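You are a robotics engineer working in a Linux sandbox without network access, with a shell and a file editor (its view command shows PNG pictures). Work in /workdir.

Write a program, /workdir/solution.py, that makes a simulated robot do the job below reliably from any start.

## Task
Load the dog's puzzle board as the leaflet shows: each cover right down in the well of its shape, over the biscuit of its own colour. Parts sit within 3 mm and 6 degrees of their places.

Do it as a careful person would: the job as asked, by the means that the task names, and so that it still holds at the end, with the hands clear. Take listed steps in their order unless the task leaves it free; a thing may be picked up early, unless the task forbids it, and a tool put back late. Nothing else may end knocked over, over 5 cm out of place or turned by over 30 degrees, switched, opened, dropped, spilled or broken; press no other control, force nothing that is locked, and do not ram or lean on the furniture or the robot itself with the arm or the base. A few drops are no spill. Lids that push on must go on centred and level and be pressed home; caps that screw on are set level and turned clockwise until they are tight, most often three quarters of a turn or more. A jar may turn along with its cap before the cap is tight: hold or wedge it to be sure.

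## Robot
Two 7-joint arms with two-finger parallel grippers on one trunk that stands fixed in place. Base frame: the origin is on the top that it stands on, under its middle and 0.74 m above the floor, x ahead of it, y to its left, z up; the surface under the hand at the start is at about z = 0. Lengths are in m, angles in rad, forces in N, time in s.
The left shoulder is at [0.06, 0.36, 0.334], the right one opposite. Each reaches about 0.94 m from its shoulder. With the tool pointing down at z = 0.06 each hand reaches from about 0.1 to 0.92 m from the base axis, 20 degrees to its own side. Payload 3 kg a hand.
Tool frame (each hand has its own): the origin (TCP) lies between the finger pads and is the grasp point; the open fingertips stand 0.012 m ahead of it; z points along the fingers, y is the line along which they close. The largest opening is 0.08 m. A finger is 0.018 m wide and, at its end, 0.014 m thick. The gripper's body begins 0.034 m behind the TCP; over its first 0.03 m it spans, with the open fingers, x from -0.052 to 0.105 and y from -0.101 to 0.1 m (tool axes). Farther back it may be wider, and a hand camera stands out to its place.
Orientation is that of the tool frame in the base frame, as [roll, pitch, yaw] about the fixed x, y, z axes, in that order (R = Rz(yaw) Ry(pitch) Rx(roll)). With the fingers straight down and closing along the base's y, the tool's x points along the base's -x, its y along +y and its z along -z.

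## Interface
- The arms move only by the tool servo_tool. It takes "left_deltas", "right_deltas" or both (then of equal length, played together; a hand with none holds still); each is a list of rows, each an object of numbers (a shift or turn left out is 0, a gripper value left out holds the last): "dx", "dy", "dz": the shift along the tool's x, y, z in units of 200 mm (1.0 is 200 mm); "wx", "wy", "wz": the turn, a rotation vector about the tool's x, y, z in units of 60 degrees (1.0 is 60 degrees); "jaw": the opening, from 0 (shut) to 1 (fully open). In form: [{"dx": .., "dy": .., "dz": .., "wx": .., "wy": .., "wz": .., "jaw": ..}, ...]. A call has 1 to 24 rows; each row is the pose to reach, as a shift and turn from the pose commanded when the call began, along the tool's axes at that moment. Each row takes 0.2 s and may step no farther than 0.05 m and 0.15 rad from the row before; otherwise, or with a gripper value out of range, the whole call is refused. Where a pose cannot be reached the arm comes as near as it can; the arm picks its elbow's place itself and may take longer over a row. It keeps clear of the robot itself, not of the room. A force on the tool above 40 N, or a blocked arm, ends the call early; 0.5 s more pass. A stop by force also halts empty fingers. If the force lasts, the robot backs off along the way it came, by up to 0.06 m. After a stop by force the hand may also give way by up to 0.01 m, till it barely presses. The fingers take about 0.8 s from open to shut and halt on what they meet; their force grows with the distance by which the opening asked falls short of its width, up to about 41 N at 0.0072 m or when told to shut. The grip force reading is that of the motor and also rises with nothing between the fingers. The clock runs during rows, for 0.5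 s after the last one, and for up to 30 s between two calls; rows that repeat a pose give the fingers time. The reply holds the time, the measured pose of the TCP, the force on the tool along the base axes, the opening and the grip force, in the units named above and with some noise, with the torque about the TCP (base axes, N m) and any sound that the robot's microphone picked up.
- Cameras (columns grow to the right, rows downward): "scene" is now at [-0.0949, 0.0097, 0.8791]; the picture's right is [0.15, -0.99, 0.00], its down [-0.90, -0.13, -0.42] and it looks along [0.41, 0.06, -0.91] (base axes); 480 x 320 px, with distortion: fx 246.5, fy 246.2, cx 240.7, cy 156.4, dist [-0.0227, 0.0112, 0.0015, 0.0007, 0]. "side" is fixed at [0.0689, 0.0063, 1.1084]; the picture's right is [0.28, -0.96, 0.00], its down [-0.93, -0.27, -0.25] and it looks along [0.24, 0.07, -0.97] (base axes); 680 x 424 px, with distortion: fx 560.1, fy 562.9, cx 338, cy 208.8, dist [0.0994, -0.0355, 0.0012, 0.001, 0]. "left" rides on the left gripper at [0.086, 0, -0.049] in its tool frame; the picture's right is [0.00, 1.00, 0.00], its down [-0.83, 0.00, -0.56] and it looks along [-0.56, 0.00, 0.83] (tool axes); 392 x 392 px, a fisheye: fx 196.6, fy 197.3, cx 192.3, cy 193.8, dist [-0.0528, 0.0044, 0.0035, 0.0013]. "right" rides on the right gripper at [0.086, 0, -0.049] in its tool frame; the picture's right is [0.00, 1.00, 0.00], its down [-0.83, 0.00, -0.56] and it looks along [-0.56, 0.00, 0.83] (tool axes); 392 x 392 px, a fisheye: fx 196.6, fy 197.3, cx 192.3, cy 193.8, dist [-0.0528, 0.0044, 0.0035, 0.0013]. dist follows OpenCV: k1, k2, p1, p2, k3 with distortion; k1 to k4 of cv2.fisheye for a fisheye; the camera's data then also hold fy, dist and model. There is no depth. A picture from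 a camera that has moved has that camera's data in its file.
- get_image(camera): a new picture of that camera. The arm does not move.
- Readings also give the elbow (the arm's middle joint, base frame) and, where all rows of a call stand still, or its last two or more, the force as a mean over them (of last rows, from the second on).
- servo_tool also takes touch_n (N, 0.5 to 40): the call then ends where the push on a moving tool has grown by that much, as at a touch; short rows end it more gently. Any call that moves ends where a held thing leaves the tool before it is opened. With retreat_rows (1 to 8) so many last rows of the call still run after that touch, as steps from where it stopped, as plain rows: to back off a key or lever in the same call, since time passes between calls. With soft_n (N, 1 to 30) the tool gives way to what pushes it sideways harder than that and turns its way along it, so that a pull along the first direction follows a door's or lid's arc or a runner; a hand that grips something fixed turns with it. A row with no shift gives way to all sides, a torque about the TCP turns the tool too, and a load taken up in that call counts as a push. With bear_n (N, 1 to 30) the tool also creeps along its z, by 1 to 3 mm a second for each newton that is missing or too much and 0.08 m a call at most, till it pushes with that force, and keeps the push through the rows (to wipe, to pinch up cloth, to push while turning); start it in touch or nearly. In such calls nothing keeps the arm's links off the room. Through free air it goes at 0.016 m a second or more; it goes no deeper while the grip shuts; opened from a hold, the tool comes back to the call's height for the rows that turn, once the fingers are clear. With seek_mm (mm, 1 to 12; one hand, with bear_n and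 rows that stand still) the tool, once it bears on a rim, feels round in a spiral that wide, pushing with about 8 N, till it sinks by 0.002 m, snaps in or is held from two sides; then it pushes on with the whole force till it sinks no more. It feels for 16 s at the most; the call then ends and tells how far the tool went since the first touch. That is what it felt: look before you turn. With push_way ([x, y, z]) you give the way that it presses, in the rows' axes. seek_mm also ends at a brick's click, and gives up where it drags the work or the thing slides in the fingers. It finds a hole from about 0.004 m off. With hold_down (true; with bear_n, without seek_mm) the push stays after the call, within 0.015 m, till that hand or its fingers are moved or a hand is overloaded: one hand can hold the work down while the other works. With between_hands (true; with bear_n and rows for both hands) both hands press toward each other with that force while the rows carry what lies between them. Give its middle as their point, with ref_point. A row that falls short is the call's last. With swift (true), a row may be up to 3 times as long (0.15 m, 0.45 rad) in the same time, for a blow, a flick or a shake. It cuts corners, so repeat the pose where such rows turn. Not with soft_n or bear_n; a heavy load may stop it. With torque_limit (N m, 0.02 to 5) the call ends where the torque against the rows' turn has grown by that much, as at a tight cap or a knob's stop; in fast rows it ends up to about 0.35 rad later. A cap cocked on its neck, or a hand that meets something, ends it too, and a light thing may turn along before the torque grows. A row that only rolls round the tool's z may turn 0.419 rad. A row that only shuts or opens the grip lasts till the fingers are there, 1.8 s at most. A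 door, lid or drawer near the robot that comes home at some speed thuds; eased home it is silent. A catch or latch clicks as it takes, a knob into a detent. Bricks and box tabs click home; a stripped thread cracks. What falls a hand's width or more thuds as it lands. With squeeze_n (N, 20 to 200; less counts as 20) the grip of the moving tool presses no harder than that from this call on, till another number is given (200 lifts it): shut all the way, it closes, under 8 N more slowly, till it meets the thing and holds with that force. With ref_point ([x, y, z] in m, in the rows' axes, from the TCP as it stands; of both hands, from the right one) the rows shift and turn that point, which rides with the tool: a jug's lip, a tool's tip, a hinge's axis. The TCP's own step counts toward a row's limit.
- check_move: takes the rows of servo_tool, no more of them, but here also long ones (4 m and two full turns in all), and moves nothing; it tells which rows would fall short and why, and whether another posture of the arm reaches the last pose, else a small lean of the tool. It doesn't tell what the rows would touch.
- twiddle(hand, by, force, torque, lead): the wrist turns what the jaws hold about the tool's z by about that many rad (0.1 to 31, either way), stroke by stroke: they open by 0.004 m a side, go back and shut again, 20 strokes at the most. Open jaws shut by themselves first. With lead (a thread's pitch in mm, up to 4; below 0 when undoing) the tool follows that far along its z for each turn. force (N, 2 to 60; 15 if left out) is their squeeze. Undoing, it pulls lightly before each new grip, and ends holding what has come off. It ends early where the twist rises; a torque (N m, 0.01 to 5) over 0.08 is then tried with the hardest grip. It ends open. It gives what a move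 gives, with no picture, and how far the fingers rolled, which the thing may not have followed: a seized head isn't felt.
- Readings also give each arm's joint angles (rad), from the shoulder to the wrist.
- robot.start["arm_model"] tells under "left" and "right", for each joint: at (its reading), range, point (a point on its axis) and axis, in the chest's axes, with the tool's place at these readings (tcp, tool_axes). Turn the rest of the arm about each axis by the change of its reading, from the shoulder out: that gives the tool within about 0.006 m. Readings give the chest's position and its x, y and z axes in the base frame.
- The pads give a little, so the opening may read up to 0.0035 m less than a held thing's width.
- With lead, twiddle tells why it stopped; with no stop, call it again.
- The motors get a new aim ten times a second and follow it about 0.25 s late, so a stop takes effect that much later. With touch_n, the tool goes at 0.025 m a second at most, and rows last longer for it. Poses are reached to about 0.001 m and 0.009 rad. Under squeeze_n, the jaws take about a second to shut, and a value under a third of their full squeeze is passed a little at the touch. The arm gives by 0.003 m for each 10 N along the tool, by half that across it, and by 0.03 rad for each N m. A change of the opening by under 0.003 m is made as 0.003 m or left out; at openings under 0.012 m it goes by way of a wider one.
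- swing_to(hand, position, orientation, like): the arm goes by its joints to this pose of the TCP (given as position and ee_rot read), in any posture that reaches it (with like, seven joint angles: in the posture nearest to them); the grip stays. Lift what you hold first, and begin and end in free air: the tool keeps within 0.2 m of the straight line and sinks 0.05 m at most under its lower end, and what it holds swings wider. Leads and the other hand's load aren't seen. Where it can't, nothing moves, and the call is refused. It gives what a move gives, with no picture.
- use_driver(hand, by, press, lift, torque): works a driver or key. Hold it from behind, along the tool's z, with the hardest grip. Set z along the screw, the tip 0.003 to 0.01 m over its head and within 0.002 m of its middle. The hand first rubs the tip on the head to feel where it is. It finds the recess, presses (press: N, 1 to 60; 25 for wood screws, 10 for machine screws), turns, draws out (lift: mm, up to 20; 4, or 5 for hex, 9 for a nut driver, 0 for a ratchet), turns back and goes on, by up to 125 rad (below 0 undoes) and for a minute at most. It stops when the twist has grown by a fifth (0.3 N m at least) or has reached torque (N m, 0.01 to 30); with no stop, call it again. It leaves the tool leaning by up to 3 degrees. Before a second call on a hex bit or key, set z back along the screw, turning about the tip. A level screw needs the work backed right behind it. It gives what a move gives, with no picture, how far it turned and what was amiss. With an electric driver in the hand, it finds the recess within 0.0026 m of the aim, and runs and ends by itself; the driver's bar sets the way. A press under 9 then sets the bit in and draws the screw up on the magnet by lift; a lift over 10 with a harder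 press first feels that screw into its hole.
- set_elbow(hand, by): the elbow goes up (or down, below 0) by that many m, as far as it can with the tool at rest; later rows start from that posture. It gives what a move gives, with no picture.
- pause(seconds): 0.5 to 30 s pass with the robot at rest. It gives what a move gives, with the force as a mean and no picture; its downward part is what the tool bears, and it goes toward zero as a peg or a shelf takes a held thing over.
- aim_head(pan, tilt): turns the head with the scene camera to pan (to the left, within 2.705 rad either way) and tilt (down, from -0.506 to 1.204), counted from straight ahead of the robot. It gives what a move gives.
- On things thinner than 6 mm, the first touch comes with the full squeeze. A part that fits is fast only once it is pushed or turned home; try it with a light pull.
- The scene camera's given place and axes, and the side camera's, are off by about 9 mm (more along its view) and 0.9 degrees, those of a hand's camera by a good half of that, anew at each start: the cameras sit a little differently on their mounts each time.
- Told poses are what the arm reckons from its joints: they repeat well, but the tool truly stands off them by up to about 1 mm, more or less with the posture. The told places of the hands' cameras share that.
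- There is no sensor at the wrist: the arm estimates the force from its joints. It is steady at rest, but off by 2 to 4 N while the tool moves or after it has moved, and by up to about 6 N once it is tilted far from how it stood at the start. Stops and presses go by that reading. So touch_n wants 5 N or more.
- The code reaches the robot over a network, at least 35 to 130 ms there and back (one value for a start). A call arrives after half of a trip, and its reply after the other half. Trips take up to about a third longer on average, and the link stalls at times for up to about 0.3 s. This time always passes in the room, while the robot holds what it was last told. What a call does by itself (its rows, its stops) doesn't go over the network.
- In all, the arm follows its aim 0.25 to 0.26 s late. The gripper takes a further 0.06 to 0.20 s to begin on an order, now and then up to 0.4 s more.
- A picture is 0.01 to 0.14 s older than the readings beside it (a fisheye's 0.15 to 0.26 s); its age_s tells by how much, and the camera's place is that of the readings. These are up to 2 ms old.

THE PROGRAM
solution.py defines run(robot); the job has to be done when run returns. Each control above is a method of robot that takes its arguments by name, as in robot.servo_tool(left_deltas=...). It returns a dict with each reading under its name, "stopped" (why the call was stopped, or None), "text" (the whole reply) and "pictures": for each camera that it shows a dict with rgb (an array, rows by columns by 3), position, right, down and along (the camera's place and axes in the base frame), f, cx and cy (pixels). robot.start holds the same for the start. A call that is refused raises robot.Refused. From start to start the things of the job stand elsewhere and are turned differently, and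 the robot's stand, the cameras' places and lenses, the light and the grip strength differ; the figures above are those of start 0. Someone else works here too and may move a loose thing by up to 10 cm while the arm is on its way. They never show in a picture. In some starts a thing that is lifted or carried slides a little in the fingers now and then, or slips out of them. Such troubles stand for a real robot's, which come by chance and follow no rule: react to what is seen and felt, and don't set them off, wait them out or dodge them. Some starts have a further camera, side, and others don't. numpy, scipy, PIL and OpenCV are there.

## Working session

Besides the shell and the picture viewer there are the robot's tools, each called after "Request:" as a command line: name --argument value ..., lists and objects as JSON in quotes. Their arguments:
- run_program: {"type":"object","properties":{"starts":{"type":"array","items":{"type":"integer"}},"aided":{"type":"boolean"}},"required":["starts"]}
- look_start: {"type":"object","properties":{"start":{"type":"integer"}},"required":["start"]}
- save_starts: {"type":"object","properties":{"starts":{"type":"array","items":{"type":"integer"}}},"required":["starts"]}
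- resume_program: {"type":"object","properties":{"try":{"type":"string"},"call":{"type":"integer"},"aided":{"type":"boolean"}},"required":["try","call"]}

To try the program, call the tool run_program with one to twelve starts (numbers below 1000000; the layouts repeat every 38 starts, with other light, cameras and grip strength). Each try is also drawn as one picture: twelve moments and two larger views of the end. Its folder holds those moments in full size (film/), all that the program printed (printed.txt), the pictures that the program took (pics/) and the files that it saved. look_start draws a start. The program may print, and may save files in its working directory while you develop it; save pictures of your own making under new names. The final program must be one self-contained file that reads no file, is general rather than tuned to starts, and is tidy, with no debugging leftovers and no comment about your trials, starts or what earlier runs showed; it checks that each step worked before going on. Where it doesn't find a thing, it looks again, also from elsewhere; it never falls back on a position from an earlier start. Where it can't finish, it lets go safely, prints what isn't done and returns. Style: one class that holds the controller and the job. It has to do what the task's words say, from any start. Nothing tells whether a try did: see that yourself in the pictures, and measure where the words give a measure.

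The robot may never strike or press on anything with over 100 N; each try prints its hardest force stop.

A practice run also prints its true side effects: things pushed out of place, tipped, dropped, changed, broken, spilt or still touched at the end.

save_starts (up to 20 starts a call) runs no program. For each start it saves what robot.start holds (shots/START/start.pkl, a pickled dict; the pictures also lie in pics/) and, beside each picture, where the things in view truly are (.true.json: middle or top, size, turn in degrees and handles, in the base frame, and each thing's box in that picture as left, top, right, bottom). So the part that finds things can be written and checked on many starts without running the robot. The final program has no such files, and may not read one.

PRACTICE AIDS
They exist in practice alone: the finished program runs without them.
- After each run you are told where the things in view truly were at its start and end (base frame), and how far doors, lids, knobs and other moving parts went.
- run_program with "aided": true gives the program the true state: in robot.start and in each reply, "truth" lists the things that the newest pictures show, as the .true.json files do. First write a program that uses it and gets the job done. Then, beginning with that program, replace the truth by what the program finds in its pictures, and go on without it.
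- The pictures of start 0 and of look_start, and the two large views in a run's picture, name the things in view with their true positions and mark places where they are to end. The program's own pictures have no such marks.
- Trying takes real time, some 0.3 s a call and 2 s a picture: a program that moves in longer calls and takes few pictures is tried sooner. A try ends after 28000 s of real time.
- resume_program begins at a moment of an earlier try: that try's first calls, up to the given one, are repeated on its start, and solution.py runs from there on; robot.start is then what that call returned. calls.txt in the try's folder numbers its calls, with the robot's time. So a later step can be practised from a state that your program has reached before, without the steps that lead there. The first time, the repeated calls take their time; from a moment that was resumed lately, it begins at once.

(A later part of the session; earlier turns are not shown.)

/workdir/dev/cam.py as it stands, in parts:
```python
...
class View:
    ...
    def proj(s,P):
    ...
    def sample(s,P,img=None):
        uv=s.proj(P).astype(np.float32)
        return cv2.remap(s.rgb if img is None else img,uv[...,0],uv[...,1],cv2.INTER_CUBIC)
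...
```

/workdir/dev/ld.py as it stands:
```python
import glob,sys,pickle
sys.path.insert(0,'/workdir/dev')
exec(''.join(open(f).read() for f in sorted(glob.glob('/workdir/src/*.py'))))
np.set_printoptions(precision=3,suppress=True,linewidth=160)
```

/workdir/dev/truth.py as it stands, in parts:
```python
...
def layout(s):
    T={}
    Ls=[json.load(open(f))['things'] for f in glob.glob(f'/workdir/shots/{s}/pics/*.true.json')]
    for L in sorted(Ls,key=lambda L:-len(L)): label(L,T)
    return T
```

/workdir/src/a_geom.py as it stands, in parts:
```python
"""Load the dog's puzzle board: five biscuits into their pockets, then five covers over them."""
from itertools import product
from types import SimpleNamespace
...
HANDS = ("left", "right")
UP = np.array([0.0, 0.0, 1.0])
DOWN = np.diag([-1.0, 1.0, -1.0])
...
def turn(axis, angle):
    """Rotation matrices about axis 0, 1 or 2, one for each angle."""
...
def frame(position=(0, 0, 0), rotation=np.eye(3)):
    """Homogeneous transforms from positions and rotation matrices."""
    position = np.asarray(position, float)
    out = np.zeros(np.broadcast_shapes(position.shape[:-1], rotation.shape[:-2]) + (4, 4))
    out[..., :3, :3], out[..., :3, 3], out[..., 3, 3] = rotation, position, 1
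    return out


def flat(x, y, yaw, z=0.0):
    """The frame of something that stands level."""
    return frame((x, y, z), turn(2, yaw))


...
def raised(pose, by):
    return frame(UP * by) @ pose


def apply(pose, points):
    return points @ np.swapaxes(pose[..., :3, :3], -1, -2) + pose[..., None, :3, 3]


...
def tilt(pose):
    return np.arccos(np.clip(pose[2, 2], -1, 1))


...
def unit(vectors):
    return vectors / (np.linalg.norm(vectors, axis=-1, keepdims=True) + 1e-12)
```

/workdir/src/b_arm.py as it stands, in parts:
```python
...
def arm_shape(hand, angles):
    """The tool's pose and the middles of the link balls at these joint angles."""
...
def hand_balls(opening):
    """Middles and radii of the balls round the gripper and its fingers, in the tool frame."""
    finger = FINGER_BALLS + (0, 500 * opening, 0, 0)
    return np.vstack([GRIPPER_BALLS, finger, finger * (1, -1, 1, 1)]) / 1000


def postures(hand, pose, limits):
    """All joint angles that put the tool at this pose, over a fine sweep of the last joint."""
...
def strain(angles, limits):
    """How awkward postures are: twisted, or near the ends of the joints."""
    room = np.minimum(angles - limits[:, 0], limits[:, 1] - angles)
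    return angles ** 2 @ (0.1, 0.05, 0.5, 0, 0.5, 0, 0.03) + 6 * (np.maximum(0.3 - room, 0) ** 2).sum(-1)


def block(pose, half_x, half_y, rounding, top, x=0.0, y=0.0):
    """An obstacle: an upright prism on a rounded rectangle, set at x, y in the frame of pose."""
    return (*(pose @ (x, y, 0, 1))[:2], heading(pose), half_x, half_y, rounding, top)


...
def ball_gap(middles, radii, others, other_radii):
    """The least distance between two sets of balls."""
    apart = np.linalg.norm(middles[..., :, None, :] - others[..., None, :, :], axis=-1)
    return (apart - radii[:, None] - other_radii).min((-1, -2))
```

```bash
cd /workdir; df -h /workdir | tail -1; cat > src/c_things.py <<'EOF'
# ---------------------------------------------------------------- the things

BOARD_HALF, BOARD_TOP = (0.16, 0.11), 0.026
WELL_FLOOR, POCKET_FLOOR, POCKET_RADIUS = 0.016, 0.008, 0.0212
COVER_TOP, KNOB_TOP, KNOB_RADIUS = 0.027, 0.055, 0.011
BISCUIT_HALF, BISCUIT_TOP = (0.018, 0.009), 0.015
ROUND = 36
# In the leaflet's order: the well's place on the board, its sides, its inner radius and its cover's.
WELLS = {"black": (0.102, 0.05, 6, 0.0277, 0.02685), "red": (0.0, 0.05, 4, 0.0269, 0.026),
         "green": (-0.102, 0.05, ROUND, 0.0288, 0.0283), "white": (0.06, -0.052, 5, 0.0279, 0.0267),
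         "yellow": (-0.06, -0.062, 3, 0.0259, 0.025)}
CARTON_HALF, CARTON_TOP = (0.165, 0.1), 0.09
LEAFLET_HALF, LEAFLET_TOP, LEAFLET_LEAN = 0.21, 0.265, 0.53


def polygon(sides, inner, z=0.0, x=0.0, y=0.0):
    """The corners of a regular polygon with one side facing -y, counter-clockwise."""
    angles = (np.arange(sides) + 0.5) * 2 * np.pi / sides - np.pi / 2
    outer = inner / np.cos(np.pi / sides)
    return np.c_[x + outer * np.cos(angles), y + outer * np.sin(angles), np.full(sides, z)]


def rectangle(half_x, half_y, z=0.0):
    return np.array([(half_x, -half_y, z), (half_x, half_y, z), (-half_x, half_y, z), (-half_x, -half_y, z)])


def along_edges(corners, spacing, inset=0.0):
    """Evenly spaced points on a closed line, and its direction at each."""
    ways = np.roll(corners, -1, 0) - corners
    lengths = np.linalg.norm(ways, axis=1)
    ends = np.cumsum(lengths)
    count = max(4, int(ends[-1] / spacing))
    places = (np.arange(count) + 0.5) * ends[-1] / count
    edge = np.searchsorted(ends, places)
    left = ends[edge] - places
    points = corners[edge] + ways[edge] * (1 - left / lengths[edge])[:, None]
    keep = (np.minimum(left, lengths[edge] - left) >= inset) | (lengths[edge] < 4 * inset)
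    return points[keep], unit(ways[edge])[keep]


def new_part(colour, kind):
    """A biscuit or cover: its shape as convex solids, its place on the board, and its pose once seen."""
    x, y, sides, _, inner = WELLS[colour]
    if kind == "cover":
        foot = polygon(sides, inner)
        solids = [np.vstack([foot, polygon(sides, inner, 0.024), polygon(sides, inner - 0.003, COVER_TOP)]),
                  np.vstack([polygon(20, 0.007, z) for z in (COVER_TOP, 0.041)]),
                  np.vstack([polygon(20, KNOB_RADIUS, z) for z in (0.041, KNOB_TOP)])]
    else:
        foot, sides = rectangle(*BISCUIT_HALF), 2
        plans = [rectangle(0.013, 0.005)] + [polygon(12, 0.005, 0, *lobe[:2]) for lobe in rectangle(0.013, 0.004)]
        solids = [np.vstack([plan, plan + UP * BISCUIT_TOP]) for plan in plans]
    return SimpleNamespace(name=f"{colour} {kind}", colour=colour, cover=kind == "cover", sides=sides, foot=foot,
                           solids=solids, seat=flat(x, y, 0, WELL_FLOOR if kind == "cover" else POCKET_FLOOR),
                           pose=None, bad_grips=set())


def part_blocks(part):
    corners = apply(part.pose, np.vstack(part.solids))
    top = corners[:, 2].max()
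    if tilt(part.pose) > 0.3:
        middle = corners.mean(0)
        return [block(frame(middle), 0, 0, np.linalg.norm((corners - middle)[:, :2], axis=1).max(), top)]
    if not part.cover:
        return [block(part.pose, *BISCUIT_HALF, 0, top)]
    outer = np.linalg.norm(part.foot[0])
    return [block(part.pose, 0, 0, outer, top - KNOB_TOP + COVER_TOP), block(part.pose, 0, 0, KNOB_RADIUS, top)]


def room_blocks(leaflet, toys, leads):
    """The leaning leaflet, both cartons, and the walls that stand behind and beside the cartons."""
    steps = [block(leaflet, LEAFLET_HALF, 0.1, 0, z + 0.012, y=0.1 + LEAFLET_LEAN * z)
             for z in np.r_[np.arange(0, 0.1, 0.012), LEAFLET_TOP - 0.012]]
    steps += [block(leaflet, LEAFLET_HALF, 0.1, 0, z + 0.04, y=0.1 + LEAFLET_LEAN * z) for z in np.arange(0.1, 0.23, 0.04)]
    cartons = [block(carton, *CARTON_HALF, 0, CARTON_TOP) for carton in (toys, leads)]
    return steps + cartons + [block(frame(), 0.5, 2, 0, 2, x=toys[0, 3] + 0.64), block(frame(), 2, 0.5, 0, 2, y=toys[1, 3] + 0.735)]


def grips(part):
    """Ways to hold a part, the plainest first: the tool's pose in the part's frame and the width held."""
    found = []

    def add(cost, yaw, lean, shift, z, width, fits):
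        pose = flat(0, 0, np.radians(yaw)) @ frame((shift, 0, z), turn(1, lean) @ DOWN)
        found.append(SimpleNamespace(cost=cost, pose=pose, width=width, fits=fits, number=len(found)))

    if part.cover:
        for yaw, lean in product(range(0, 360, 15), np.radians([0, 15, -15, 30, -30, 42])):
            add(3 * abs(lean), yaw, lean, 0.002 * np.sin(lean), 0.05, 2 * KNOB_RADIUS, True)
    else:
        for yaw in (0, 180):
            add(0, yaw, 0, 0, 0.021, 2 * BISCUIT_HALF[1], True)
        for yaw, skew, lean, shift in product(range(0, 360, 90), (0, 20, -20), np.radians([0, 15, -15, 30, -30, 45]),
                                              (0, 0.005, -0.005, 0.01, -0.01)):
            by_ends = yaw % 180 > 0
            z = 0.003 + 0.012 * np.cos(lean) + 0.009 * abs(np.sin(lean))
            cost = 1 + 0.3 * by_ends + abs(skew) / 25 + 1.5 * abs(lean) + (220 if by_ends else 100) * abs(shift)
            add(cost, yaw + skew, lean, shift, z, 2 * BISCUIT_HALF[not by_ends], False)
    return sorted(found, key=lambda grip: grip.cost)


EOF
cat > src/e_job.py <<'EOF'
# ---------------------------------------------------------------- the job

# What the robot keeps its hands away from: the foot of each arm, and the mast that bears the head.
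BODY = [block(frame(), 0.03, 0, 0.098, 0.25, 0.03, y) for y in (0.36, -0.36)] + [
    block(frame(), 0.03, 0, 0.05, 0.12), block(frame(), 0.05, 0, 0.045, 1.0, -0.05)]
CAMERA = frame((0.086, 0, -0.049), turn(1, -0.593))
FULL_OPENING = 0.08
HOVER = 0.05


class PuzzleLoader:
    """Finds the board and its parts, and loads the parts one by one."""

    def __init__(self, robot):
        self.robot = robot
        self.state = robot.start
        self.limits = np.array(robot.start["arm_model"]["right"]["range"]) + (0.03, -0.03)
        self.aim = {hand: self.tool(hand) for hand in HANDS}
        self.mounts = {camera: np.zeros(6) for camera in HANDS + ("scene",)}
        self.parts = [new_part(colour, kind) for kind in ("biscuit", "cover") for colour in WELLS]
        self.board = None
        self.room = []
        self.held = None
        self.chance = np.random.default_rng(0)

    # ------------------------------------------------------------ readings and plain moves

    def tool(self, hand):
        return frame(self.state[hand + "_position"], Rotation.from_euler("xyz", self.state[hand + "_ee_rot"]).as_matrix())

    def angles(self, hand):
        return np.array(self.state[hand + "_joint angles"])

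    def opening(self, hand):
        return self.state[hand + "_opening"]

    def rows(self, hand, pose, step):
        """Rows for a straight move from the commanded pose."""
        change = np.linalg.inv(self.aim[hand]) @ pose
        shift, spin = change[:3, 3], Rotation.from_matrix(change[:3, :3]).as_rotvec()
        count = int(np.clip(np.ceil(max(np.linalg.norm(shift) / step, np.linalg.norm(spin) / 0.12)), 1, 24))
        whole = np.r_[shift / 0.2, spin / (np.pi / 3)]
        return [dict(zip(("dx", "dy", "dz", "wx", "wy", "wz"), (whole * row / count).tolist()))
                for row in range(1, count + 1)]

    def move(self, hand, pose, step=0.02, **options):
        """Go straight to a pose; tell whether the move ran to its end."""
        self.state = self.robot.servo_tool(**{hand + "_deltas": self.rows(hand, pose, step)}, **options)
        self.aim[hand] = self.tool(hand) if self.state["stopped"] else pose
        self.check_hold()
        return not self.state["stopped"]

    def can_move(self, hand, pose):
        return "fall short" not in self.robot.check_move(**{hand + "_deltas": self.rows(hand, pose, 0.02)})["text"]

    def swing(self, hand, angles):
        pose = arm_shape(hand, angles)[0]
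        self.state = self.robot.swing_to(hand=hand, position=pose[:3, 3].tolist(), like=angles.tolist(),
                                         orientation=Rotation.from_matrix(pose[:3, :3]).as_euler("xyz").tolist())
        self.aim[hand] = self.tool(hand) if self.state["stopped"] else pose
        self.check_hold()
        if self.state["stopped"]:
            raise RuntimeError(f"the {hand} arm was stopped: {self.state['stopped']}")

    def set_jaws(self, hand, opening, **options):
        self.state = self.robot.servo_tool(**{hand + "_deltas": [{"jaw": min(1.0, opening / FULL_OPENING)}]}, **options)

    def check_hold(self):
        held = self.held
        if held and self.opening(held.hand) < 0.008:
            self.held, held.part.pose = None, None
            raise RuntimeError(f"the {held.part.name} slipped out of the fingers")

    # ------------------------------------------------------------ planning

    def obstacles(self, without=None):
        seen = [part for part in self.parts if part is not without and part.pose is not None]
        return self.room + [block(self.board, *BOARD_HALF, 0, BOARD_TOP)] + [b for part in seen for b in part_blocks(part)]

    def hand_room(self, tools, balls, blocks):
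        """What is left between the hand, at these poses, and everything that stands still."""
        middles, radii = apply(tools, balls[:, :3]), balls[:, 3]
        padded = radii + np.where(radii > 0.015, 0.005, 0.002)
        return np.minimum.reduce([gap(middles, padded, blocks), gap(middles, radii, BODY), (middles[..., 2] - radii).min(-1)])

    def arm_room(self, hand, angles, balls, blocks):
        """What is left between the whole arm, in these postures, and the room and the robot itself."""
        tools, links = arm_shape(hand, angles)
        other = HANDS[hand == "left"]
        lower = np.concatenate([links[..., LOWER, :], apply(tools, balls[:len(GRIPPER_BALLS), :3])], -2)
        lower_radii = np.r_[LINK_RADII[LOWER], balls[:len(GRIPPER_BALLS), 3]]
        free = links[..., UPPER.stop:, :], LINK_RADII[UPPER.stop:]
        return np.minimum.reduce([
            self.hand_room(tools, balls, blocks), gap(*free, blocks) - 0.015, gap(*free, BODY),
            (free[0][..., 2] - free[1]).min(-1) - 0.015,
            ball_gap(lower, lower_radii, links[..., UPPER, :], LINK_RADII[UPPER]) - 0.045,
            ball_gap(*free, arm_shape(other, PARKED)[1], LINK_RADII) - 0.045])

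    def posture(self, hand, pose, balls, blocks, near=None):
        """The best clear posture for a pose, and its cost; None if there is none."""
        options = postures(hand, pose, self.limits)
        cost = strain(options, self.limits)
        if near is not None:
            cost = cost + 3 * ((options - near) ** 2).sum(1)
        order = np.argsort(cost)
        for batch in (order[:1], order[1:250:6]):
            clear = batch[self.arm_room(hand, options[batch], balls, blocks) > 0] if len(batch) else batch
            if len(clear):
                return SimpleNamespace(angles=options[clear[0]], cost=cost[clear[0]])
        return None

    def approach(self, hand, pose, balls, blocks):
        """The posture from which the hand can go straight down to a pose; None if there is none."""
        if self.hand_room(pose, balls, blocks) < 0:
            return None
        low = self.posture(hand, pose, balls, blocks)
        high = low and self.posture(hand, raised(pose, HOVER), balls, blocks, near=low.angles)
        return high and SimpleNamespace(angles=high.angles, cost=max(low.cost, high.cost))

    def seats(self, part):
        """The poses in which a part sits rightly on the board."""
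        count = 12 if part.sides == ROUND else part.sides
        return [self.board @ part.seat @ flat(0, 0, 2 * np.pi * k / count) for k in range(count)]

    def plan(self, part, source, targets, fitting):
        """The best hand, grip and target with which to take a part from source to one of the targets."""
        blocks, best = self.obstacles(part), None
        for grip, hand in product(grips(part), HANDS):
            if best and grip.cost > best.cost - 0.3:
                break
            if (fitting and not grip.fits) or (hand, grip.number) in part.bad_grips:
                continue
            opening = grip.width + 0.02
            start = self.approach(hand, source @ grip.pose, hand_balls(opening), blocks)
            if not start:
                continue
            for target in targets:
                end = self.approach(hand, target @ grip.pose, GRIPPER_BALLS / 1000, blocks)
                if not end:
                    continue
                cost = grip.cost + start.cost + end.cost + 0.15 * np.linalg.norm(start.angles - end.angles)
                cost += 1.5 * np.linalg.norm((target - source)[:2, 3])
                if not best or cost < best.cost:
                    best = SimpleNamespace(cost=cost, hand=hand, grip=grip, opening=opening, start=start.angles,
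                                           end=end.angles, target=target, final=fitting)
        return best

    def plan_detour(self, part):
        """A plan that sets a part down on a free spot, from where it can be gripped to fit its well."""
        spots = np.array([(x, y, 0.03) for x, y in product(np.arange(0.2, 0.6, 0.025), np.arange(-0.45, 0.46, 0.025))])
        room = gap(spots[:, None] * (1, 1, 0), 0, self.obstacles(part) + BODY)
        cost = np.linalg.norm(spots - part.pose[:3, 3], axis=1) - 4 * np.minimum(room, 0.08)
        targets = []
        for x, y, _ in spots[[index for index in np.argsort(cost) if room[index] > 0.045]]:
            if all(np.hypot(x - old[0, 3], y - old[1, 3]) > 0.06 for old in targets):
                for yaw in np.radians([0, 45, 90, 135]):
                    plan = self.plan(part, flat(x, y, yaw), self.seats(part), True)
                    if plan and plan.cost < 2.5:
                        targets += [flat(x, y, yaw), flat(x, y, yaw + np.pi)]
            if len(targets) >= 16:
                break
        return self.plan(part, part.pose, targets, False)

    def route(self, hand, goal, balls, blocks):
        """Postures that lead to the goal by clear swings."""
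        start = self.angles(hand)
        stops = [start, goal, PARKED]
        for angles, rise in product((start, (start + goal) / 2, goal), (0.02, 0.045, 0.09, 0.16)):
            higher = self.posture(hand, raised(arm_shape(hand, angles)[0], rise), balls, blocks, near=angles)
            stops += [higher.angles] if higher else []
        mixed = self.chance.dirichlet(np.ones(3), 30) @ stops[:3] + self.chance.normal(0, 0.3, (30, 7))
        stops = np.vstack([stops, np.clip(mixed, *self.limits.T)])
        margin = np.minimum(self.arm_room(hand, stops[:2], balls, blocks).min() - 0.002, 0.008)
        length = np.linalg.norm(stops[:, None] - stops, axis=-1)
        length += 0.1 * (length > 0)
        height = arm_shape(hand, stops)[0][:, 2, 3]

        @cache
        def clear(a, b):
            way = np.linspace(stops[a], stops[b], 2 + int(length[a, b] / 0.04))
            return a == b or self.arm_room(hand, way, balls, blocks).min() > margin

        def cost(pair):
            a, b = pair
            return length[0, a] + length[a, b] + length[b, 1] + 5 * max(height[a], height[b], *height[:2])

        for a, b in sorted(product(range(len(stops)), repeat=2), key=cost):
            if clear(0, a) and clear(b, 1) and clear(a, b):
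                return stops[[index for index in dict.fromkeys((0, a, b, 1)) if index > 1] + [1]]
        raise RuntimeError(f"the {hand} arm has no clear way")

    # ------------------------------------------------------------ planned moves

    def travel(self, hand, goal):
        """Swing to a posture, clear of everything, with the other arm out of the way."""
        if goal is not PARKED:
            self.park(HANDS[hand == "left"])
        balls, part = hand_balls(self.opening(hand)), self.held and self.held.part
        if part:
            foot = apply(self.held.pose, along_edges(part.foot, 0.012)[0])
            balls = np.vstack([balls, np.c_[foot, np.full(len(foot), 0.002)]])
        here = self.angles(hand)
        for stop in self.route(hand, goal, balls, self.obstacles(part)):
            count = int(np.ceil((abs(stop - here) * (1, 1, 1, 1, 1, 1, 0.3)).max()))
            for angles in np.linspace(here, stop, count + 1)[1:]:
                self.swing(hand, angles)
            here = stop

    def park(self, hand):
        if np.linalg.norm(self.tool(hand) - arm_shape(hand, PARKED)[0]) > 0.05:
            self.travel(hand, PARKED)

    def point_camera(self, hand, point, height, yaws):
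        """Bring a hand's camera to look at a point from above, at the first of these yaws that can be had."""
        balls, blocks = hand_balls(self.opening(hand)), self.obstacles()
        for rise, lean, yaw in product((0, 0.06), (0, 0.4), yaws):
            rotation = turn(2, yaw) @ turn(1, lean) @ DOWN
            pose = frame(point + UP * rise - rotation[:, 2] * height, rotation)
            found = self.hand_room(pose, balls, blocks) > 0.015 and self.posture(hand, pose, balls, blocks)
            if found and found.cost < 1.5:
                self.travel(hand, found.angles)
                return True
        return False

EOF
sed -i 's/^from itertools import product/from functools import cache\nfrom itertools import product/' src/a_geom.py
cat > dev/t3.py <<'EOF'
exec(open('/workdir/dev/ld.py').read())
import time
from truth import layout
def world(s):
    d=pickle.load(open(f'/workdir/shots/{s}/start.pkl','rb')); T=layout(s)
    j=PuzzleLoader(SimpleNamespace(start=d)); P=lambda t:flat(t[0],t[1],t[3],t[2])
    j.board=P(T['board']); j.room=room_blocks(P(T['leaflet'])@flat(0,-.0965,0),P(T['toys']),P(T['leads']))
    for p in j.parts:
        k=tuple(p.name.split()); p.pose=P(T[k]) if k in T else None
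    return j
if __name__=='__main__':
  for s in map(int,sys.argv[1:]) if len(sys.argv)>1 else range(38):
    j=world(s); o=[]; t0=time.time()
    for p in j.parts:
        if p.pose is None: continue
        pl=j.plan(p,p.pose,j.seats(p),True)
        def d(pl):
            g=pl.grip.pose; lean=np.degrees(np.arcsin(g[2,0])); 
            return f"{pl.hand[0]} c{pl.cost:.1f} lean{lean:.0f} sh{1000*np.hypot(*g[:2,3]):.0f} w{pl.grip.width*1000:.0f} q3 {pl.start[2]:.1f} q5 {pl.start[4]:.1f}"
        if not pl or pl.cost>3:
            pd=j.plan_detour(p); r=np.hypot(p.pose[0,3]-.06,abs(p.pose[1,3])-.36)
            o.append(f"\n   {p.name} r={r:.3f} direct:{pl and d(pl)} detour:{pd and d(pd)} {pd and pd.target[:2,3]}")
        p.pose=j.seats(p)[0]
    print(s,f'{time.time()-t0:.1f}s',*o)
EOF
python dev/t3.py
```

```text
/dev/vda        252G  1.7G   80G   2% /
0 18.4s 
   black biscuit r=0.123 direct:None detour:l c5.1 lean-30 sh5 w18 q3 1.1 q5 -0.7 [ 0.275 -0.325] 
   white biscuit r=0.191 direct:None detour:r c3.2 lean30 sh0 w36 q3 0.3 q5 0.2 [0.25 0.3 ]
1 9.6s 
   green biscuit r=0.294 direct:None detour:l c2.0 lean0 sh0 w36 q3 0.0 q5 -0.0 [ 0.325 -0.35 ]Traceback (most recent call last):
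  File "/workdir/dev/t3.py", line 13, in <module>
    j=world(s); o=[]; t0=time.time()
  File "/workdir/dev/t3.py", line 7, in world
    j.board=P(T['board']); j.room=room_blocks(P(T['leaflet'])@flat(0,-.0965,0),P(T['toys']),P(T['leads']))
                                                                                              ~^^^^^^^^^
KeyError: 'leads'
```

```bash
cd /workdir; sed -i "s|^    j.board=P(T\['board'\]);|    T.setdefault('leads',T.get('toys',0)+np.array([.005,-.89,0,.087])); T.setdefault('toys',T['leads']-np.array([.005,-.89,0,.087]))\n    j.board=P(T['board']);|" dev/t3.py; export OMP_NUM_THREADS=1 OPENBLAS_NUM_THREADS=1; (python dev/t3.py $(seq 2 19) > v/p1.txt 2>&1 & python dev/t3.py $(seq 20 37) > v/p2.txt 2>&1; wait); cat v/p1.txt v/p2.txt | sed 's/direct:None detour://'
```

```text
2 28.9s 
   black biscuit r=0.277 direct:r c19.8 lean0 sh0 w18 q3 1.7 q5 1.2 detour:r c4.0 lean45 sh0 w18 q3 0.1 q5 0.7 [ 0.2   -0.175] 
   red biscuit r=0.312 r c1.8 lean0 sh0 w36 q3 0.1 q5 -0.1 [0.275 0.2  ] 
   yellow biscuit r=0.180 l c2.5 lean-15 sh0 w36 q3 0.4 q5 0.0 [ 0.2 -0.2]
3 9.8s 
   black biscuit r=0.295 direct:r c18.5 lean0 sh0 w18 q3 -1.4 q5 0.8 detour:l c2.1 lean-15 sh0 w18 q3 0.2 q5 0.0 [ 0.3   -0.375] 
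   red biscuit r=0.371 r c1.8 lean0 sh0 w36 q3 0.1 q5 -0.1 [0.375 0.25 ]
4 11.9s 
   red biscuit r=0.160 r c2.3 lean-15 sh0 w18 q3 0.5 q5 -0.0 [0.225 0.25 ] 
   green biscuit r=0.160 l c2.9 lean-15 sh0 w36 q3 0.5 q5 -0.1 [ 0.225 -0.25 ]
5 15.4s 
   green biscuit r=0.258 direct:r c12.8 lean0 sh0 w18 q3 1.3 q5 1.9 detour:r c2.8 lean30 sh0 w18 q3 -0.2 q5 -0.2 [ 0.35 -0.45] 
   yellow biscuit r=0.211 direct:l c3.4 lean0 sh0 w18 q3 1.0 q5 -1.0 detour:l c2.1 lean-15 sh0 w18 q3 0.3 q5 0.0 [ 0.3  -0.35]
6 9.2s 
   green biscuit r=0.217 direct:l c5.3 lean0 sh0 w18 q3 0.7 q5 -0.7 detour:l c2.1 lean-15 sh0 w18 q3 0.2 q5 -0.0 [ 0.3  -0.35]
7 9.8s 
   red biscuit r=0.204 direct:l c13.8 lean0 sh0 w18 q3 -0.6 q5 -2.7 detour:r c2.1 lean0 sh5 w18 q3 0.1 q5 -0.1 [0.2   0.175] 
   white biscuit r=0.248 direct:l c12.1 lean0 sh0 w18 q3 1.3 q5 1.8 detour:r c2.6 lean-15 sh0 w18 q3 0.5 q5 -0.6 [0.3   0.375]
8 97.1s 
   black biscuit r=0.137 None None 
   red biscuit r=0.266 direct:r c5.1 lean0 sh0 w18 q3 0.7 q5 -0.7 detour:r c2.1 lean15 sh0 w18 q3 0.2 q5 0.0 [0.2 0.2] 
   green biscuit r=0.174 None None 
   white biscuit r=0.145 l c7.5 lean45 sh5 w36 q3 0.3 q5 0.0 [0.2 0.2] 
   white cover r=0.190 direct:r c3.2 lean30 sh1 w22 q3 0.3 q5 0.2 detour:r c2.6 lean30 sh1 w22 q3 0.3 q5 0.3 [0.225 0.25 ] 
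   yellow cover r=0.218 direct:l c3.0 lean30 sh1 w22 q3 0.3 q5 0.3 detour:l c2.5 lean30 sh1 w22 q3 0.3 q5 0.3 [ 0.275 -0.375]
9 11.3s 
   black biscuit r=0.178 l c2.7 lean-30 sh0 w18 q3 0.6 q5 0.0 [ 0.275 -0.325] 
   green biscuit r=0.174 l c2.5 lean-15 sh0 w36 q3 0.4 q5 0.0 [ 0.2  -0.15]
10 18.7s 
   red biscuit r=0.269 r c2.8 lean15 sh0 w36 q3 0.8 q5 -0.2 [0.2   0.075] 
   white biscuit r=0.222 direct:l c7.3 lean0 sh0 w18 q3 1.4 q5 1.8 detour:r c0.8 lean0 sh0 w18 q3 0.1 q5 -0.1 [0.2   0.075] 
   yellow biscuit r=0.141 l c4.7 lean45 sh0 w18 q3 0.8 q5 0.4 [0.2  0.05]
11 7.9s 
   white biscuit r=0.434 r c2.0 lean-15 sh0 w18 q3 0.3 q5 -0.0 [0.325 0.1  ]
12 9.8s 
   black biscuit r=0.187 l c2.9 lean30 sh0 w36 q3 0.4 q5 0.3 [ 0.275 -0.325] 
   green biscuit r=0.160 l c2.1 lean-15 sh0 w18 q3 0.4 q5 -0.0 [ 0.2 -0.2]
13 70.8s 
   black biscuit r=0.227 direct:l c5.3 lean0 sh0 w18 q3 0.7 q5 -0.7 detour:l c2.0 lean-15 sh0 w18 q3 0.1 q5 -0.0 [ 0.225 -0.25 ] 
   white cover r=0.251 direct:r c3.0 lean-15 sh1 w22 q3 0.6 q5 -0.6 detour:r c1.9 lean-15 sh1 w22 q3 0.5 q5 -0.4 [0.3 0.4]
14 13.3s 
   black biscuit r=0.238 direct:l c3.9 lean0 sh0 w18 q3 0.8 q5 -0.8 detour:l c2.0 lean15 sh0 w18 q3 0.2 q5 0.1 [ 0.3  -0.35] 
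   green biscuit r=0.211 direct:l c3.3 lean0 sh0 w18 q3 0.5 q5 -0.5 detour:l c2.1 lean-15 sh0 w18 q3 0.3 q5 0.1 [ 0.325 -0.3  ] 
   white biscuit r=0.180 r c2.9 lean30 sh0 w36 q3 0.3 q5 0.2 [0.325 0.3  ]
15 13.8s 
   green biscuit r=0.203 l c4.0 lean30 sh0 w36 q3 0.7 q5 0.3 [ 0.225 -0.25 ] 
   white biscuit r=0.193 direct:r c3.8 lean0 sh0 w18 q3 0.8 q5 -0.8 detour:r c2.0 lean-15 sh0 w18 q3 0.2 q5 -0.0 [0.3   0.225] 
   yellow biscuit r=0.196 direct:r c16.3 lean0 sh0 w18 q3 -0.6 q5 -2.8 detour:l c2.7 lean-15 sh0 w36 q3 0.5 q5 0.1 [ 0.225 -0.25 ]
16 23.8s 
   black biscuit r=0.143 l c3.6 lean-30 sh5 w18 q3 0.7 q5 -0.0 [ 0.3   -0.375] 
   green biscuit r=0.220 direct:r c18.1 lean0 sh0 w18 q3 -0.6 q5 -2.7 detour:l c3.4 lean30 sh0 w36 q3 0.6 q5 0.3 [ 0.275 -0.3  ]
17 8.0s 
   white biscuit r=0.169 r c3.0 lean-30 sh0 w36 q3 0.6 q5 0.1 [0.25 0.3 ]
18 107.8s 
   yellow biscuit r=0.203 direct:r c13.9 lean0 sh0 w18 q3 -0.6 q5 -2.7 detour:l c2.1 lean-15 sh0 w18 q3 0.4 q5 0.1 [ 0.2 -0.2] 
   white cover r=0.247 direct:l c3.1 lean30 sh1 w22 q3 -0.1 q5 -0.0 detour:r c2.1 lean-15 sh1 w22 q3 0.7 q5 -0.6 [0.3 0.4]
19 8.0s 
   black biscuit r=0.178 direct:l c78.5 lean0 sh0 w18 q3 -2.0 q5 -1.2 detour:l c2.4 lean-15 sh0 w36 q3 0.2 q5 -0.2 [ 0.3  -0.25] 
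   white biscuit r=0.407 l c3.8 lean-15 sh0 w18 q3 -0.0 q5 -0.0 [0.375 0.375]
20 14.5s 
   black biscuit r=0.266 l c2.7 lean-15 sh0 w36 q3 0.3 q5 -0.6 [ 0.35  -0.325] 
   green biscuit r=0.141 l c3.1 lean45 sh0 w18 q3 0.4 q5 0.4 [ 0.325 -0.275] 
   white biscuit r=0.307 r c2.1 lean0 sh0 w36 q3 0.1 q5 -0.1 [0.325 0.35 ]
21 5.4s
22 14.0s 
   green biscuit r=0.193 direct:l c3.2 lean0 sh0 w18 q3 1.0 q5 -1.0 detour:l c2.8 lean30 sh0 w18 q3 0.5 q5 0.3 [ 0.25 -0.3 ]
23 10.2s 
   black biscuit r=0.173 l c2.2 lean-15 sh0 w18 q3 0.5 q5 0.1 [ 0.225 -0.25 ] 
   green biscuit r=0.290 l c1.9 lean0 sh0 w36 q3 0.1 q5 -0.1 [ 0.325 -0.275]
24 18.5s 
   black biscuit r=0.135 r c12.8 lean-30 sh5 w36 q3 0.1 q5 2.7 [0.25 0.1 ] 
   red biscuit r=0.255 direct:r c6.0 lean0 sh0 w18 q3 1.0 q5 -1.0 detour:r c2.0 lean15 sh0 w18 q3 0.2 q5 -0.1 [0.2   0.125] 
   green biscuit r=0.137 l c4.0 lean-30 sh0 w18 q3 0.7 q5 -0.2 [ 0.325 -0.375] 
   white biscuit r=0.174 direct:l c14.1 lean0 sh0 w18 q3 -0.6 q5 -2.8 detour:r c2.0 lean-15 sh0 w18 q3 0.3 q5 -0.0 [0.2 0.2]
25 52.1s 
   black biscuit r=0.260 direct:r c11.6 lean0 sh0 w18 q3 1.3 q5 1.9 detour:r c2.9 lean15 sh0 w18 q3 -0.1 q5 -0.0 [ 0.45 -0.3 ] 
   green biscuit r=0.165 l c3.1 lean-15 sh0 w36 q3 0.8 q5 -0.6 [ 0.2 -0.2] 
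   black cover r=0.167 direct:r c3.0 lean30 sh1 w22 q3 0.3 q5 0.2 detour:r c2.3 lean30 sh1 w22 q3 0.2 q5 0.2 [0.25  0.325]
26 10.9s 
   black biscuit r=0.426 r c2.2 lean0 sh0 w18 q3 -0.0 q5 0.0 [ 0.5   -0.275] 
   green biscuit r=0.211 direct:l c3.6 lean0 sh0 w18 q3 0.6 q5 -0.6 detour:l c2.0 lean-15 sh0 w18 q3 0.1 q5 -0.1 [ 0.25  -0.225] 
   white biscuit r=0.134 r c4.0 lean-30 sh0 w18 q3 0.8 q5 -0.3 [0.325 0.25 ]
27 9.9s 
   black biscuit r=0.116 l c8.7 lean-30 sh10 w36 q3 1.0 q5 -0.6 [ 0.3   -0.375] 
   green biscuit r=0.190 l c2.0 lean-15 sh0 w18 q3 0.1 q5 -0.1 [ 0.225 -0.225]
28 71.5s 
   green biscuit r=0.361 r c7.9 lean-15 sh10 w36 q3 -0.3 q5 0.3 [ 0.2   -0.125] 
   yellow biscuit r=0.214 direct:r c16.0 lean0 sh0 w18 q3 -0.6 q5 -2.7 detour:l c2.7 lean-15 sh0 w18 q3 0.5 q5 -0.8 [ 0.3   -0.375] 
   white cover r=0.190 direct:r c3.0 lean-15 sh1 w22 q3 0.6 q5 -0.5 detour:r c1.7 lean-15 sh1 w22 q3 0.6 q5 -0.5 [0.25  0.275]
29 9.4s 
   black biscuit r=0.172 l c2.0 lean-15 sh0 w18 q3 0.2 q5 -0.0 [ 0.225 -0.25 ] 
   red biscuit r=0.280 r c2.0 lean0 sh0 w36 q3 0.1 q5 -0.1 [0.25  0.225] 
   white biscuit r=0.318 r c1.9 lean0 sh0 w36 q3 0.1 q5 -0.1 [0.325 0.325]
30 16.3s 
   red biscuit r=0.136 r c3.3 lean-30 sh0 w36 q3 0.7 q5 -0.0 [0.2 0.2] 
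   yellow biscuit r=0.197 direct:r c11.1 lean0 sh0 w18 q3 -0.6 q5 -2.8 detour:l c4.0 lean-15 sh5 w18 q3 0.9 q5 -1.0 [ 0.225 -0.25 ]
31 17.4s 
   black biscuit r=0.355 direct:r c16.7 lean0 sh0 w18 q3 -0.1 q5 0.0 detour:r c1.3 lean0 sh0 w18 q3 -0.1 q5 0.0 [ 0.475 -0.3  ] 
   red biscuit r=0.296 r c3.9 lean30 sh0 w18 q3 0.6 q5 0.6 [0.2   0.025] 
   green biscuit r=0.130 l c6.4 lean-30 sh5 w36 q3 1.0 q5 -0.5 [ 0.275 -0.325] 
   yellow biscuit r=0.207 direct:r c16.5 lean0 sh0 w18 q3 -0.6 q5 -2.7 detour:l c2.7 lean30 sh0 w18 q3 0.4 q5 0.3 [ 0.3   -0.375]
32 17.5s 
   black biscuit r=0.144 None None 
   green biscuit r=0.125 l c4.0 lean-30 sh0 w36 q3 0.7 q5 0.1 [ 0.25 -0.3 ]
33 99.3s 
   black biscuit r=0.123 l c5.8 lean-30 sh5 w36 q3 0.8 q5 -0.2 [ 0.225 -0.25 ] 
   green biscuit r=0.227 direct:l c5.8 lean0 sh0 w18 q3 0.9 q5 -0.9 detour:l c2.7 lean15 sh5 w18 q3 0.2 q5 0.1 [ 0.3   -0.375] 
   white cover r=0.252 direct:l c3.2 lean30 sh1 w22 q3 -0.1 q5 -0.2 detour:l c2.4 lean30 sh1 w22 q3 -0.1 q5 0.2 [0.4  0.45]
34 17.8s 
   black biscuit r=0.173 l c4.0 lean30 sh0 w18 q3 0.7 q5 -0.2 [ 0.225 -0.25 ] 
   green biscuit r=0.138 l c4.8 lean45 sh10 w18 q3 0.8 q5 0.2 [ 0.225 -0.25 ] 
   white biscuit r=0.119 r c4.8 lean-30 sh10 w18 q3 0.5 q5 -0.1 [0.2 0.2] 
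   yellow biscuit r=0.259 l c1.8 lean0 sh0 w36 q3 0.1 q5 -0.1 [ 0.275 -0.25 ]
35 14.6s 
   green biscuit r=0.143 l c2.9 lean-30 sh0 w36 q3 0.6 q5 -0.0 [ 0.225 -0.25 ] 
   white biscuit r=0.218 direct:l c16.1 lean0 sh0 w18 q3 0.7 q5 2.7 detour:r c2.7 lean30 sh0 w18 q3 0.3 q5 0.4 [0.3   0.375]
36 11.3s 
   black biscuit r=0.144 l c3.7 lean-15 sh0 w36 q3 0.8 q5 -0.5 [ 0.2 -0.2] 
   green biscuit r=0.232 direct:l c3.4 lean0 sh0 w18 q3 0.6 q5 -0.6 detour:l c2.1 lean15 sh0 w18 q3 0.1 q5 0.0 [ 0.3  -0.35]
37 4.9s
```

```bash
cd /workdir; cat > dev/top.py <<'EOF'
exec(open('/workdir/dev/t3.py').read().split("if __name__")[0])
out=[]
for s in map(int,sys.argv[1:]):
    j=world(s); im=np.full((420,760,3),255,np.uint8); f=lambda P:np.c_[380-P[:,1]*600,380-P[:,0]*600].astype(np.int32)
    for b in j.room+BODY+[block(j.board,*BOARD_HALF,0,0)]:
        a=np.linspace(0,6.283,40)+.01; P=np.c_[np.sign(np.cos(a))*b[3]+b[5]*np.cos(a),np.sign(np.sin(a))*b[4]+b[5]*np.sin(a),0*a]
        cv2.polylines(im,[f(apply(flat(*b[:3]),P))],True,(150,150,150))
    C=dict(black=(0,0,0),red=(0,0,255),green=(0,160,0),white=(255,150,150),yellow=(0,200,220))
    for p in j.parts:
        if p.pose is not None: cv2.fillPoly(im,[f(apply(p.pose,p.foot))],C[p.colour])
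        cv2.polylines(im,[f(apply(j.board@p.seat,p.foot))],True,C[p.colour])
    cv2.putText(im,str(s),(10,410),0,1,0); out.append(im)
cv2.imwrite('v/a.png',np.vstack([np.hstack(out[i:i+2]) for i in range(0,len(out),2)]))
EOF
python dev/top.py 8 32 24 28
```

```text
(no output)
```

View /workdir/v/a.png

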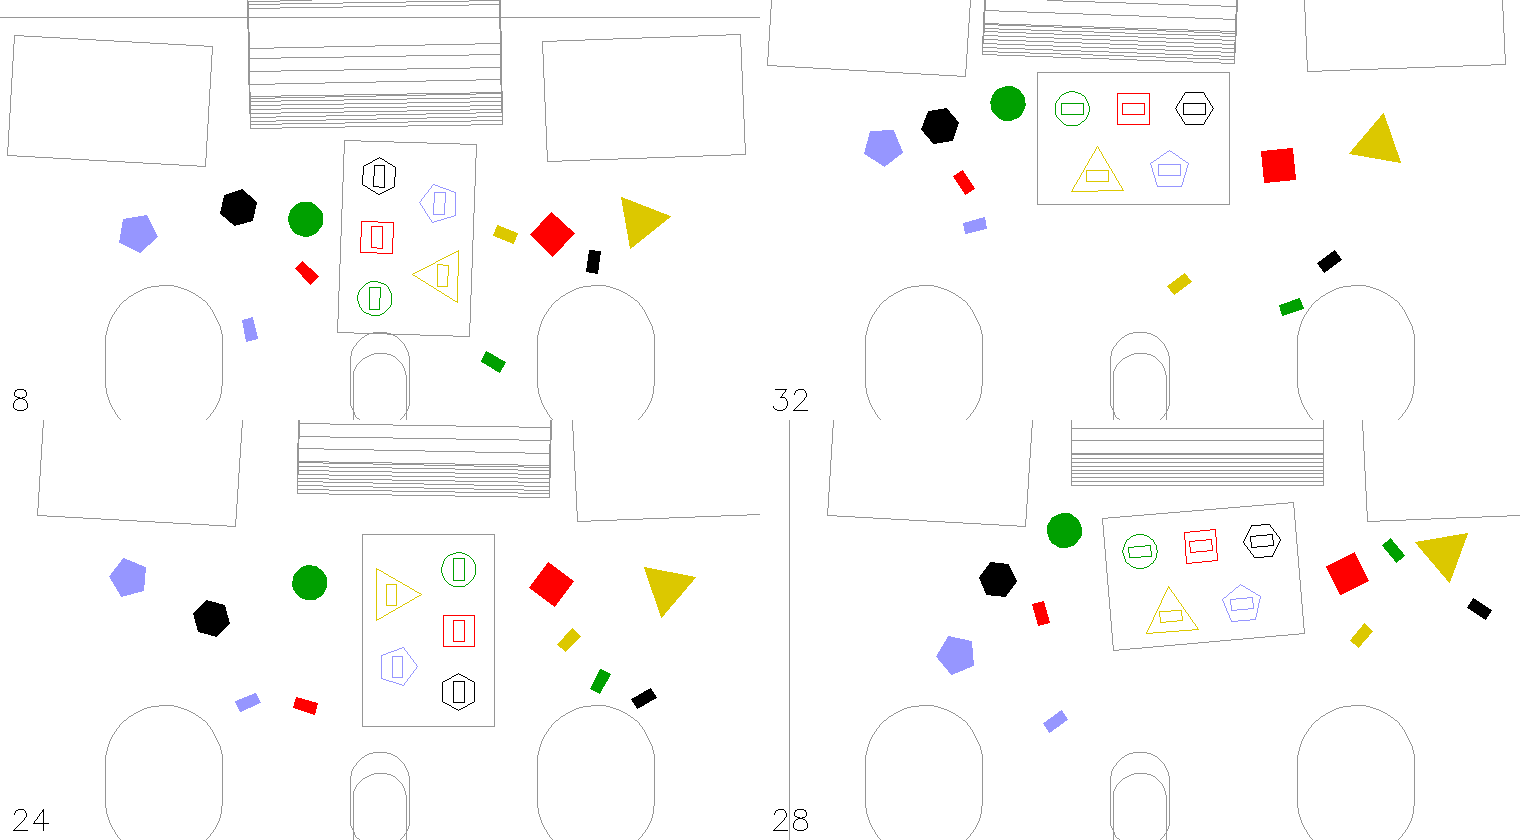

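```bash
cd /workdir; cat > dev/mast.py <<'EOF'
exec(open('/workdir/dev/ld.py').read())
from cam import View
out=[]
for s in range(38):
    d=pickle.load(open(f'shots/{s}/start.pkl','rb')); v=View(d['pictures']['side']); u=v.proj(np.array([0.02,0,0.05]))
    if not(60<u[0]<620 and 60<u[1]<364) or abs(v.c[1])<0.25: continue
    k=3; u=u.astype(int); im=cv2.resize(v.rgb[u[1]-60:u[1]+60,u[0]-60:u[0]+60,::-1],None,fx=k,fy=k,interpolation=cv2.INTER_CUBIC)
    f=lambda P:((v.proj(P)-u+60.5)*k).astype(np.int32)
    cv2.polylines(im,[f(polygon(30,.045))],True,(0,255,0))
    for z,c in((.05,(255,255,0)),(.1,(0,0,255))): cv2.polylines(im,[f(rectangle(.05,.022,z)+[.02,0,0])],True,c)
    cv2.putText(im,f'{s} {v.c.round(2)}',(2,12),0,.45,(255,255,255)); out.append(im)
print(len(out)); out=(out*2)[:8]
cv2.imwrite('v/a.png',np.vstack([np.hstack(out[:4]),np.hstack(out[4:])]))
EOF
python dev/mast.py
```

```text
3Traceback (most recent call last):
  File "/workdir/dev/mast.py", line 13, in <module>
    cv2.imwrite('v/a.png',np.vstack([np.hstack(out[:4]),np.hstack(out[4:])]))
                          ~~~~~~~~~^^^^^^^^^^^^^^^^^^^^^^^^^^^^^^^^^^^^^^^^^
    return _nx.concatenate(arrs, 0, dtype=dtype, casting=casting)
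           ~~~~~~~~~~~~~~~^^^^^^^^^^^^^^^^^^^^^^^^^^^^^^^^^^^^^^^
ValueError: all the input array dimensions except for the concatenation axis must match exactly, but along dimension 1, the array at index 0 has size 1440 and the array at index 1 has size 720
```

View /workdir/v/a.png

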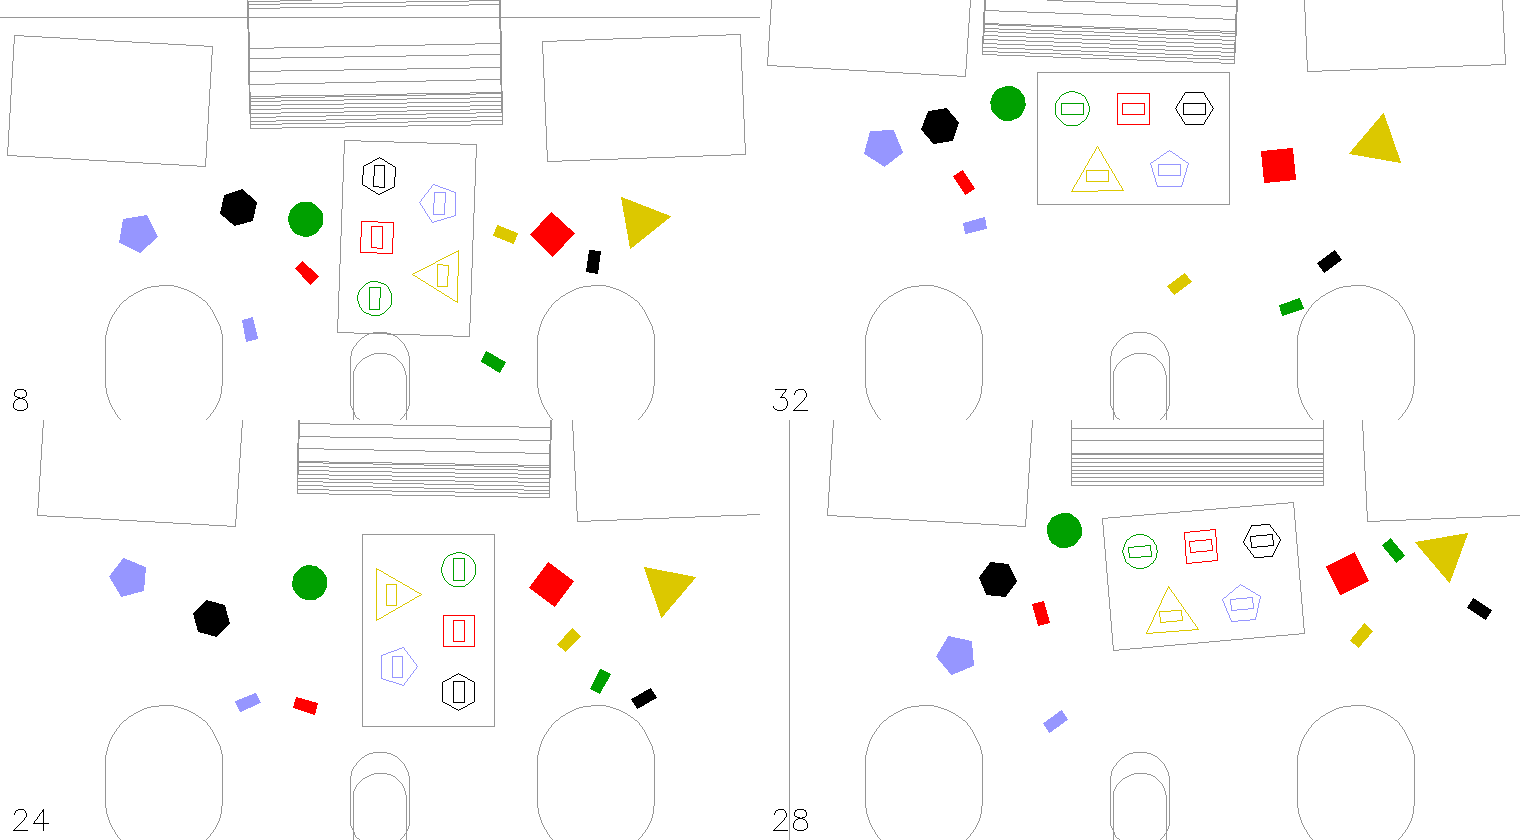

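```bash
cd /workdir; sed -i 's/ or abs(v.c\[1\])<0.25: continue/ or np.hypot(*v.c[:2])<0.3: continue/; s/out=(out\*2)\[:8\]/out=(out*4)[:4]/; s/np.vstack(\[np.hstack(out\[:4\]),np.hstack(out\[4:\])\])/np.hstack(out)/' dev/mast.py; cat >> dev/mast.py <<'EOF'
L,_=pickle.load(open('runs/009_start21/log.pkl','rb')); v=View(L[3][2]['pictures']['left'],pickle.load(open('dev/fix21.pkl','rb'))['left'])
X,Z=np.meshgrid(np.arange(-.12,.12,.0006667),np.arange(.2,-.04,-.0006667)); print(v.c)
im=v.sample(np.stack([X,0*X,Z],-1))[:360,:360,::-1]; im=(255*(im/255.)**.6).astype(np.uint8).copy()
f=lambda P:((v.proj(P)))
k=3; im=cv2.resize((255*(v.rgb[160:280,0:120,::-1]/255.)**.6).astype(np.uint8),None,fx=k,fy=k,interpolation=cv2.INTER_CUBIC); f=lambda P:((v.proj(P)-[0,160]+.5)*k).astype(np.int32)
cv2.polylines(im,[f(polygon(30,.045))],True,(0,255,0))
for z,c in((.05,(255,255,0)),(.1,(0,0,255))): cv2.polylines(im,[f(rectangle(.05,.022,z)+[.02,0,0])],True,c)
cv2.imwrite('v/a.png',np.hstack(out[:3]+[im]))
EOF
python dev/mast.py
```

```text
8
[0.233 0.079 0.201]
```

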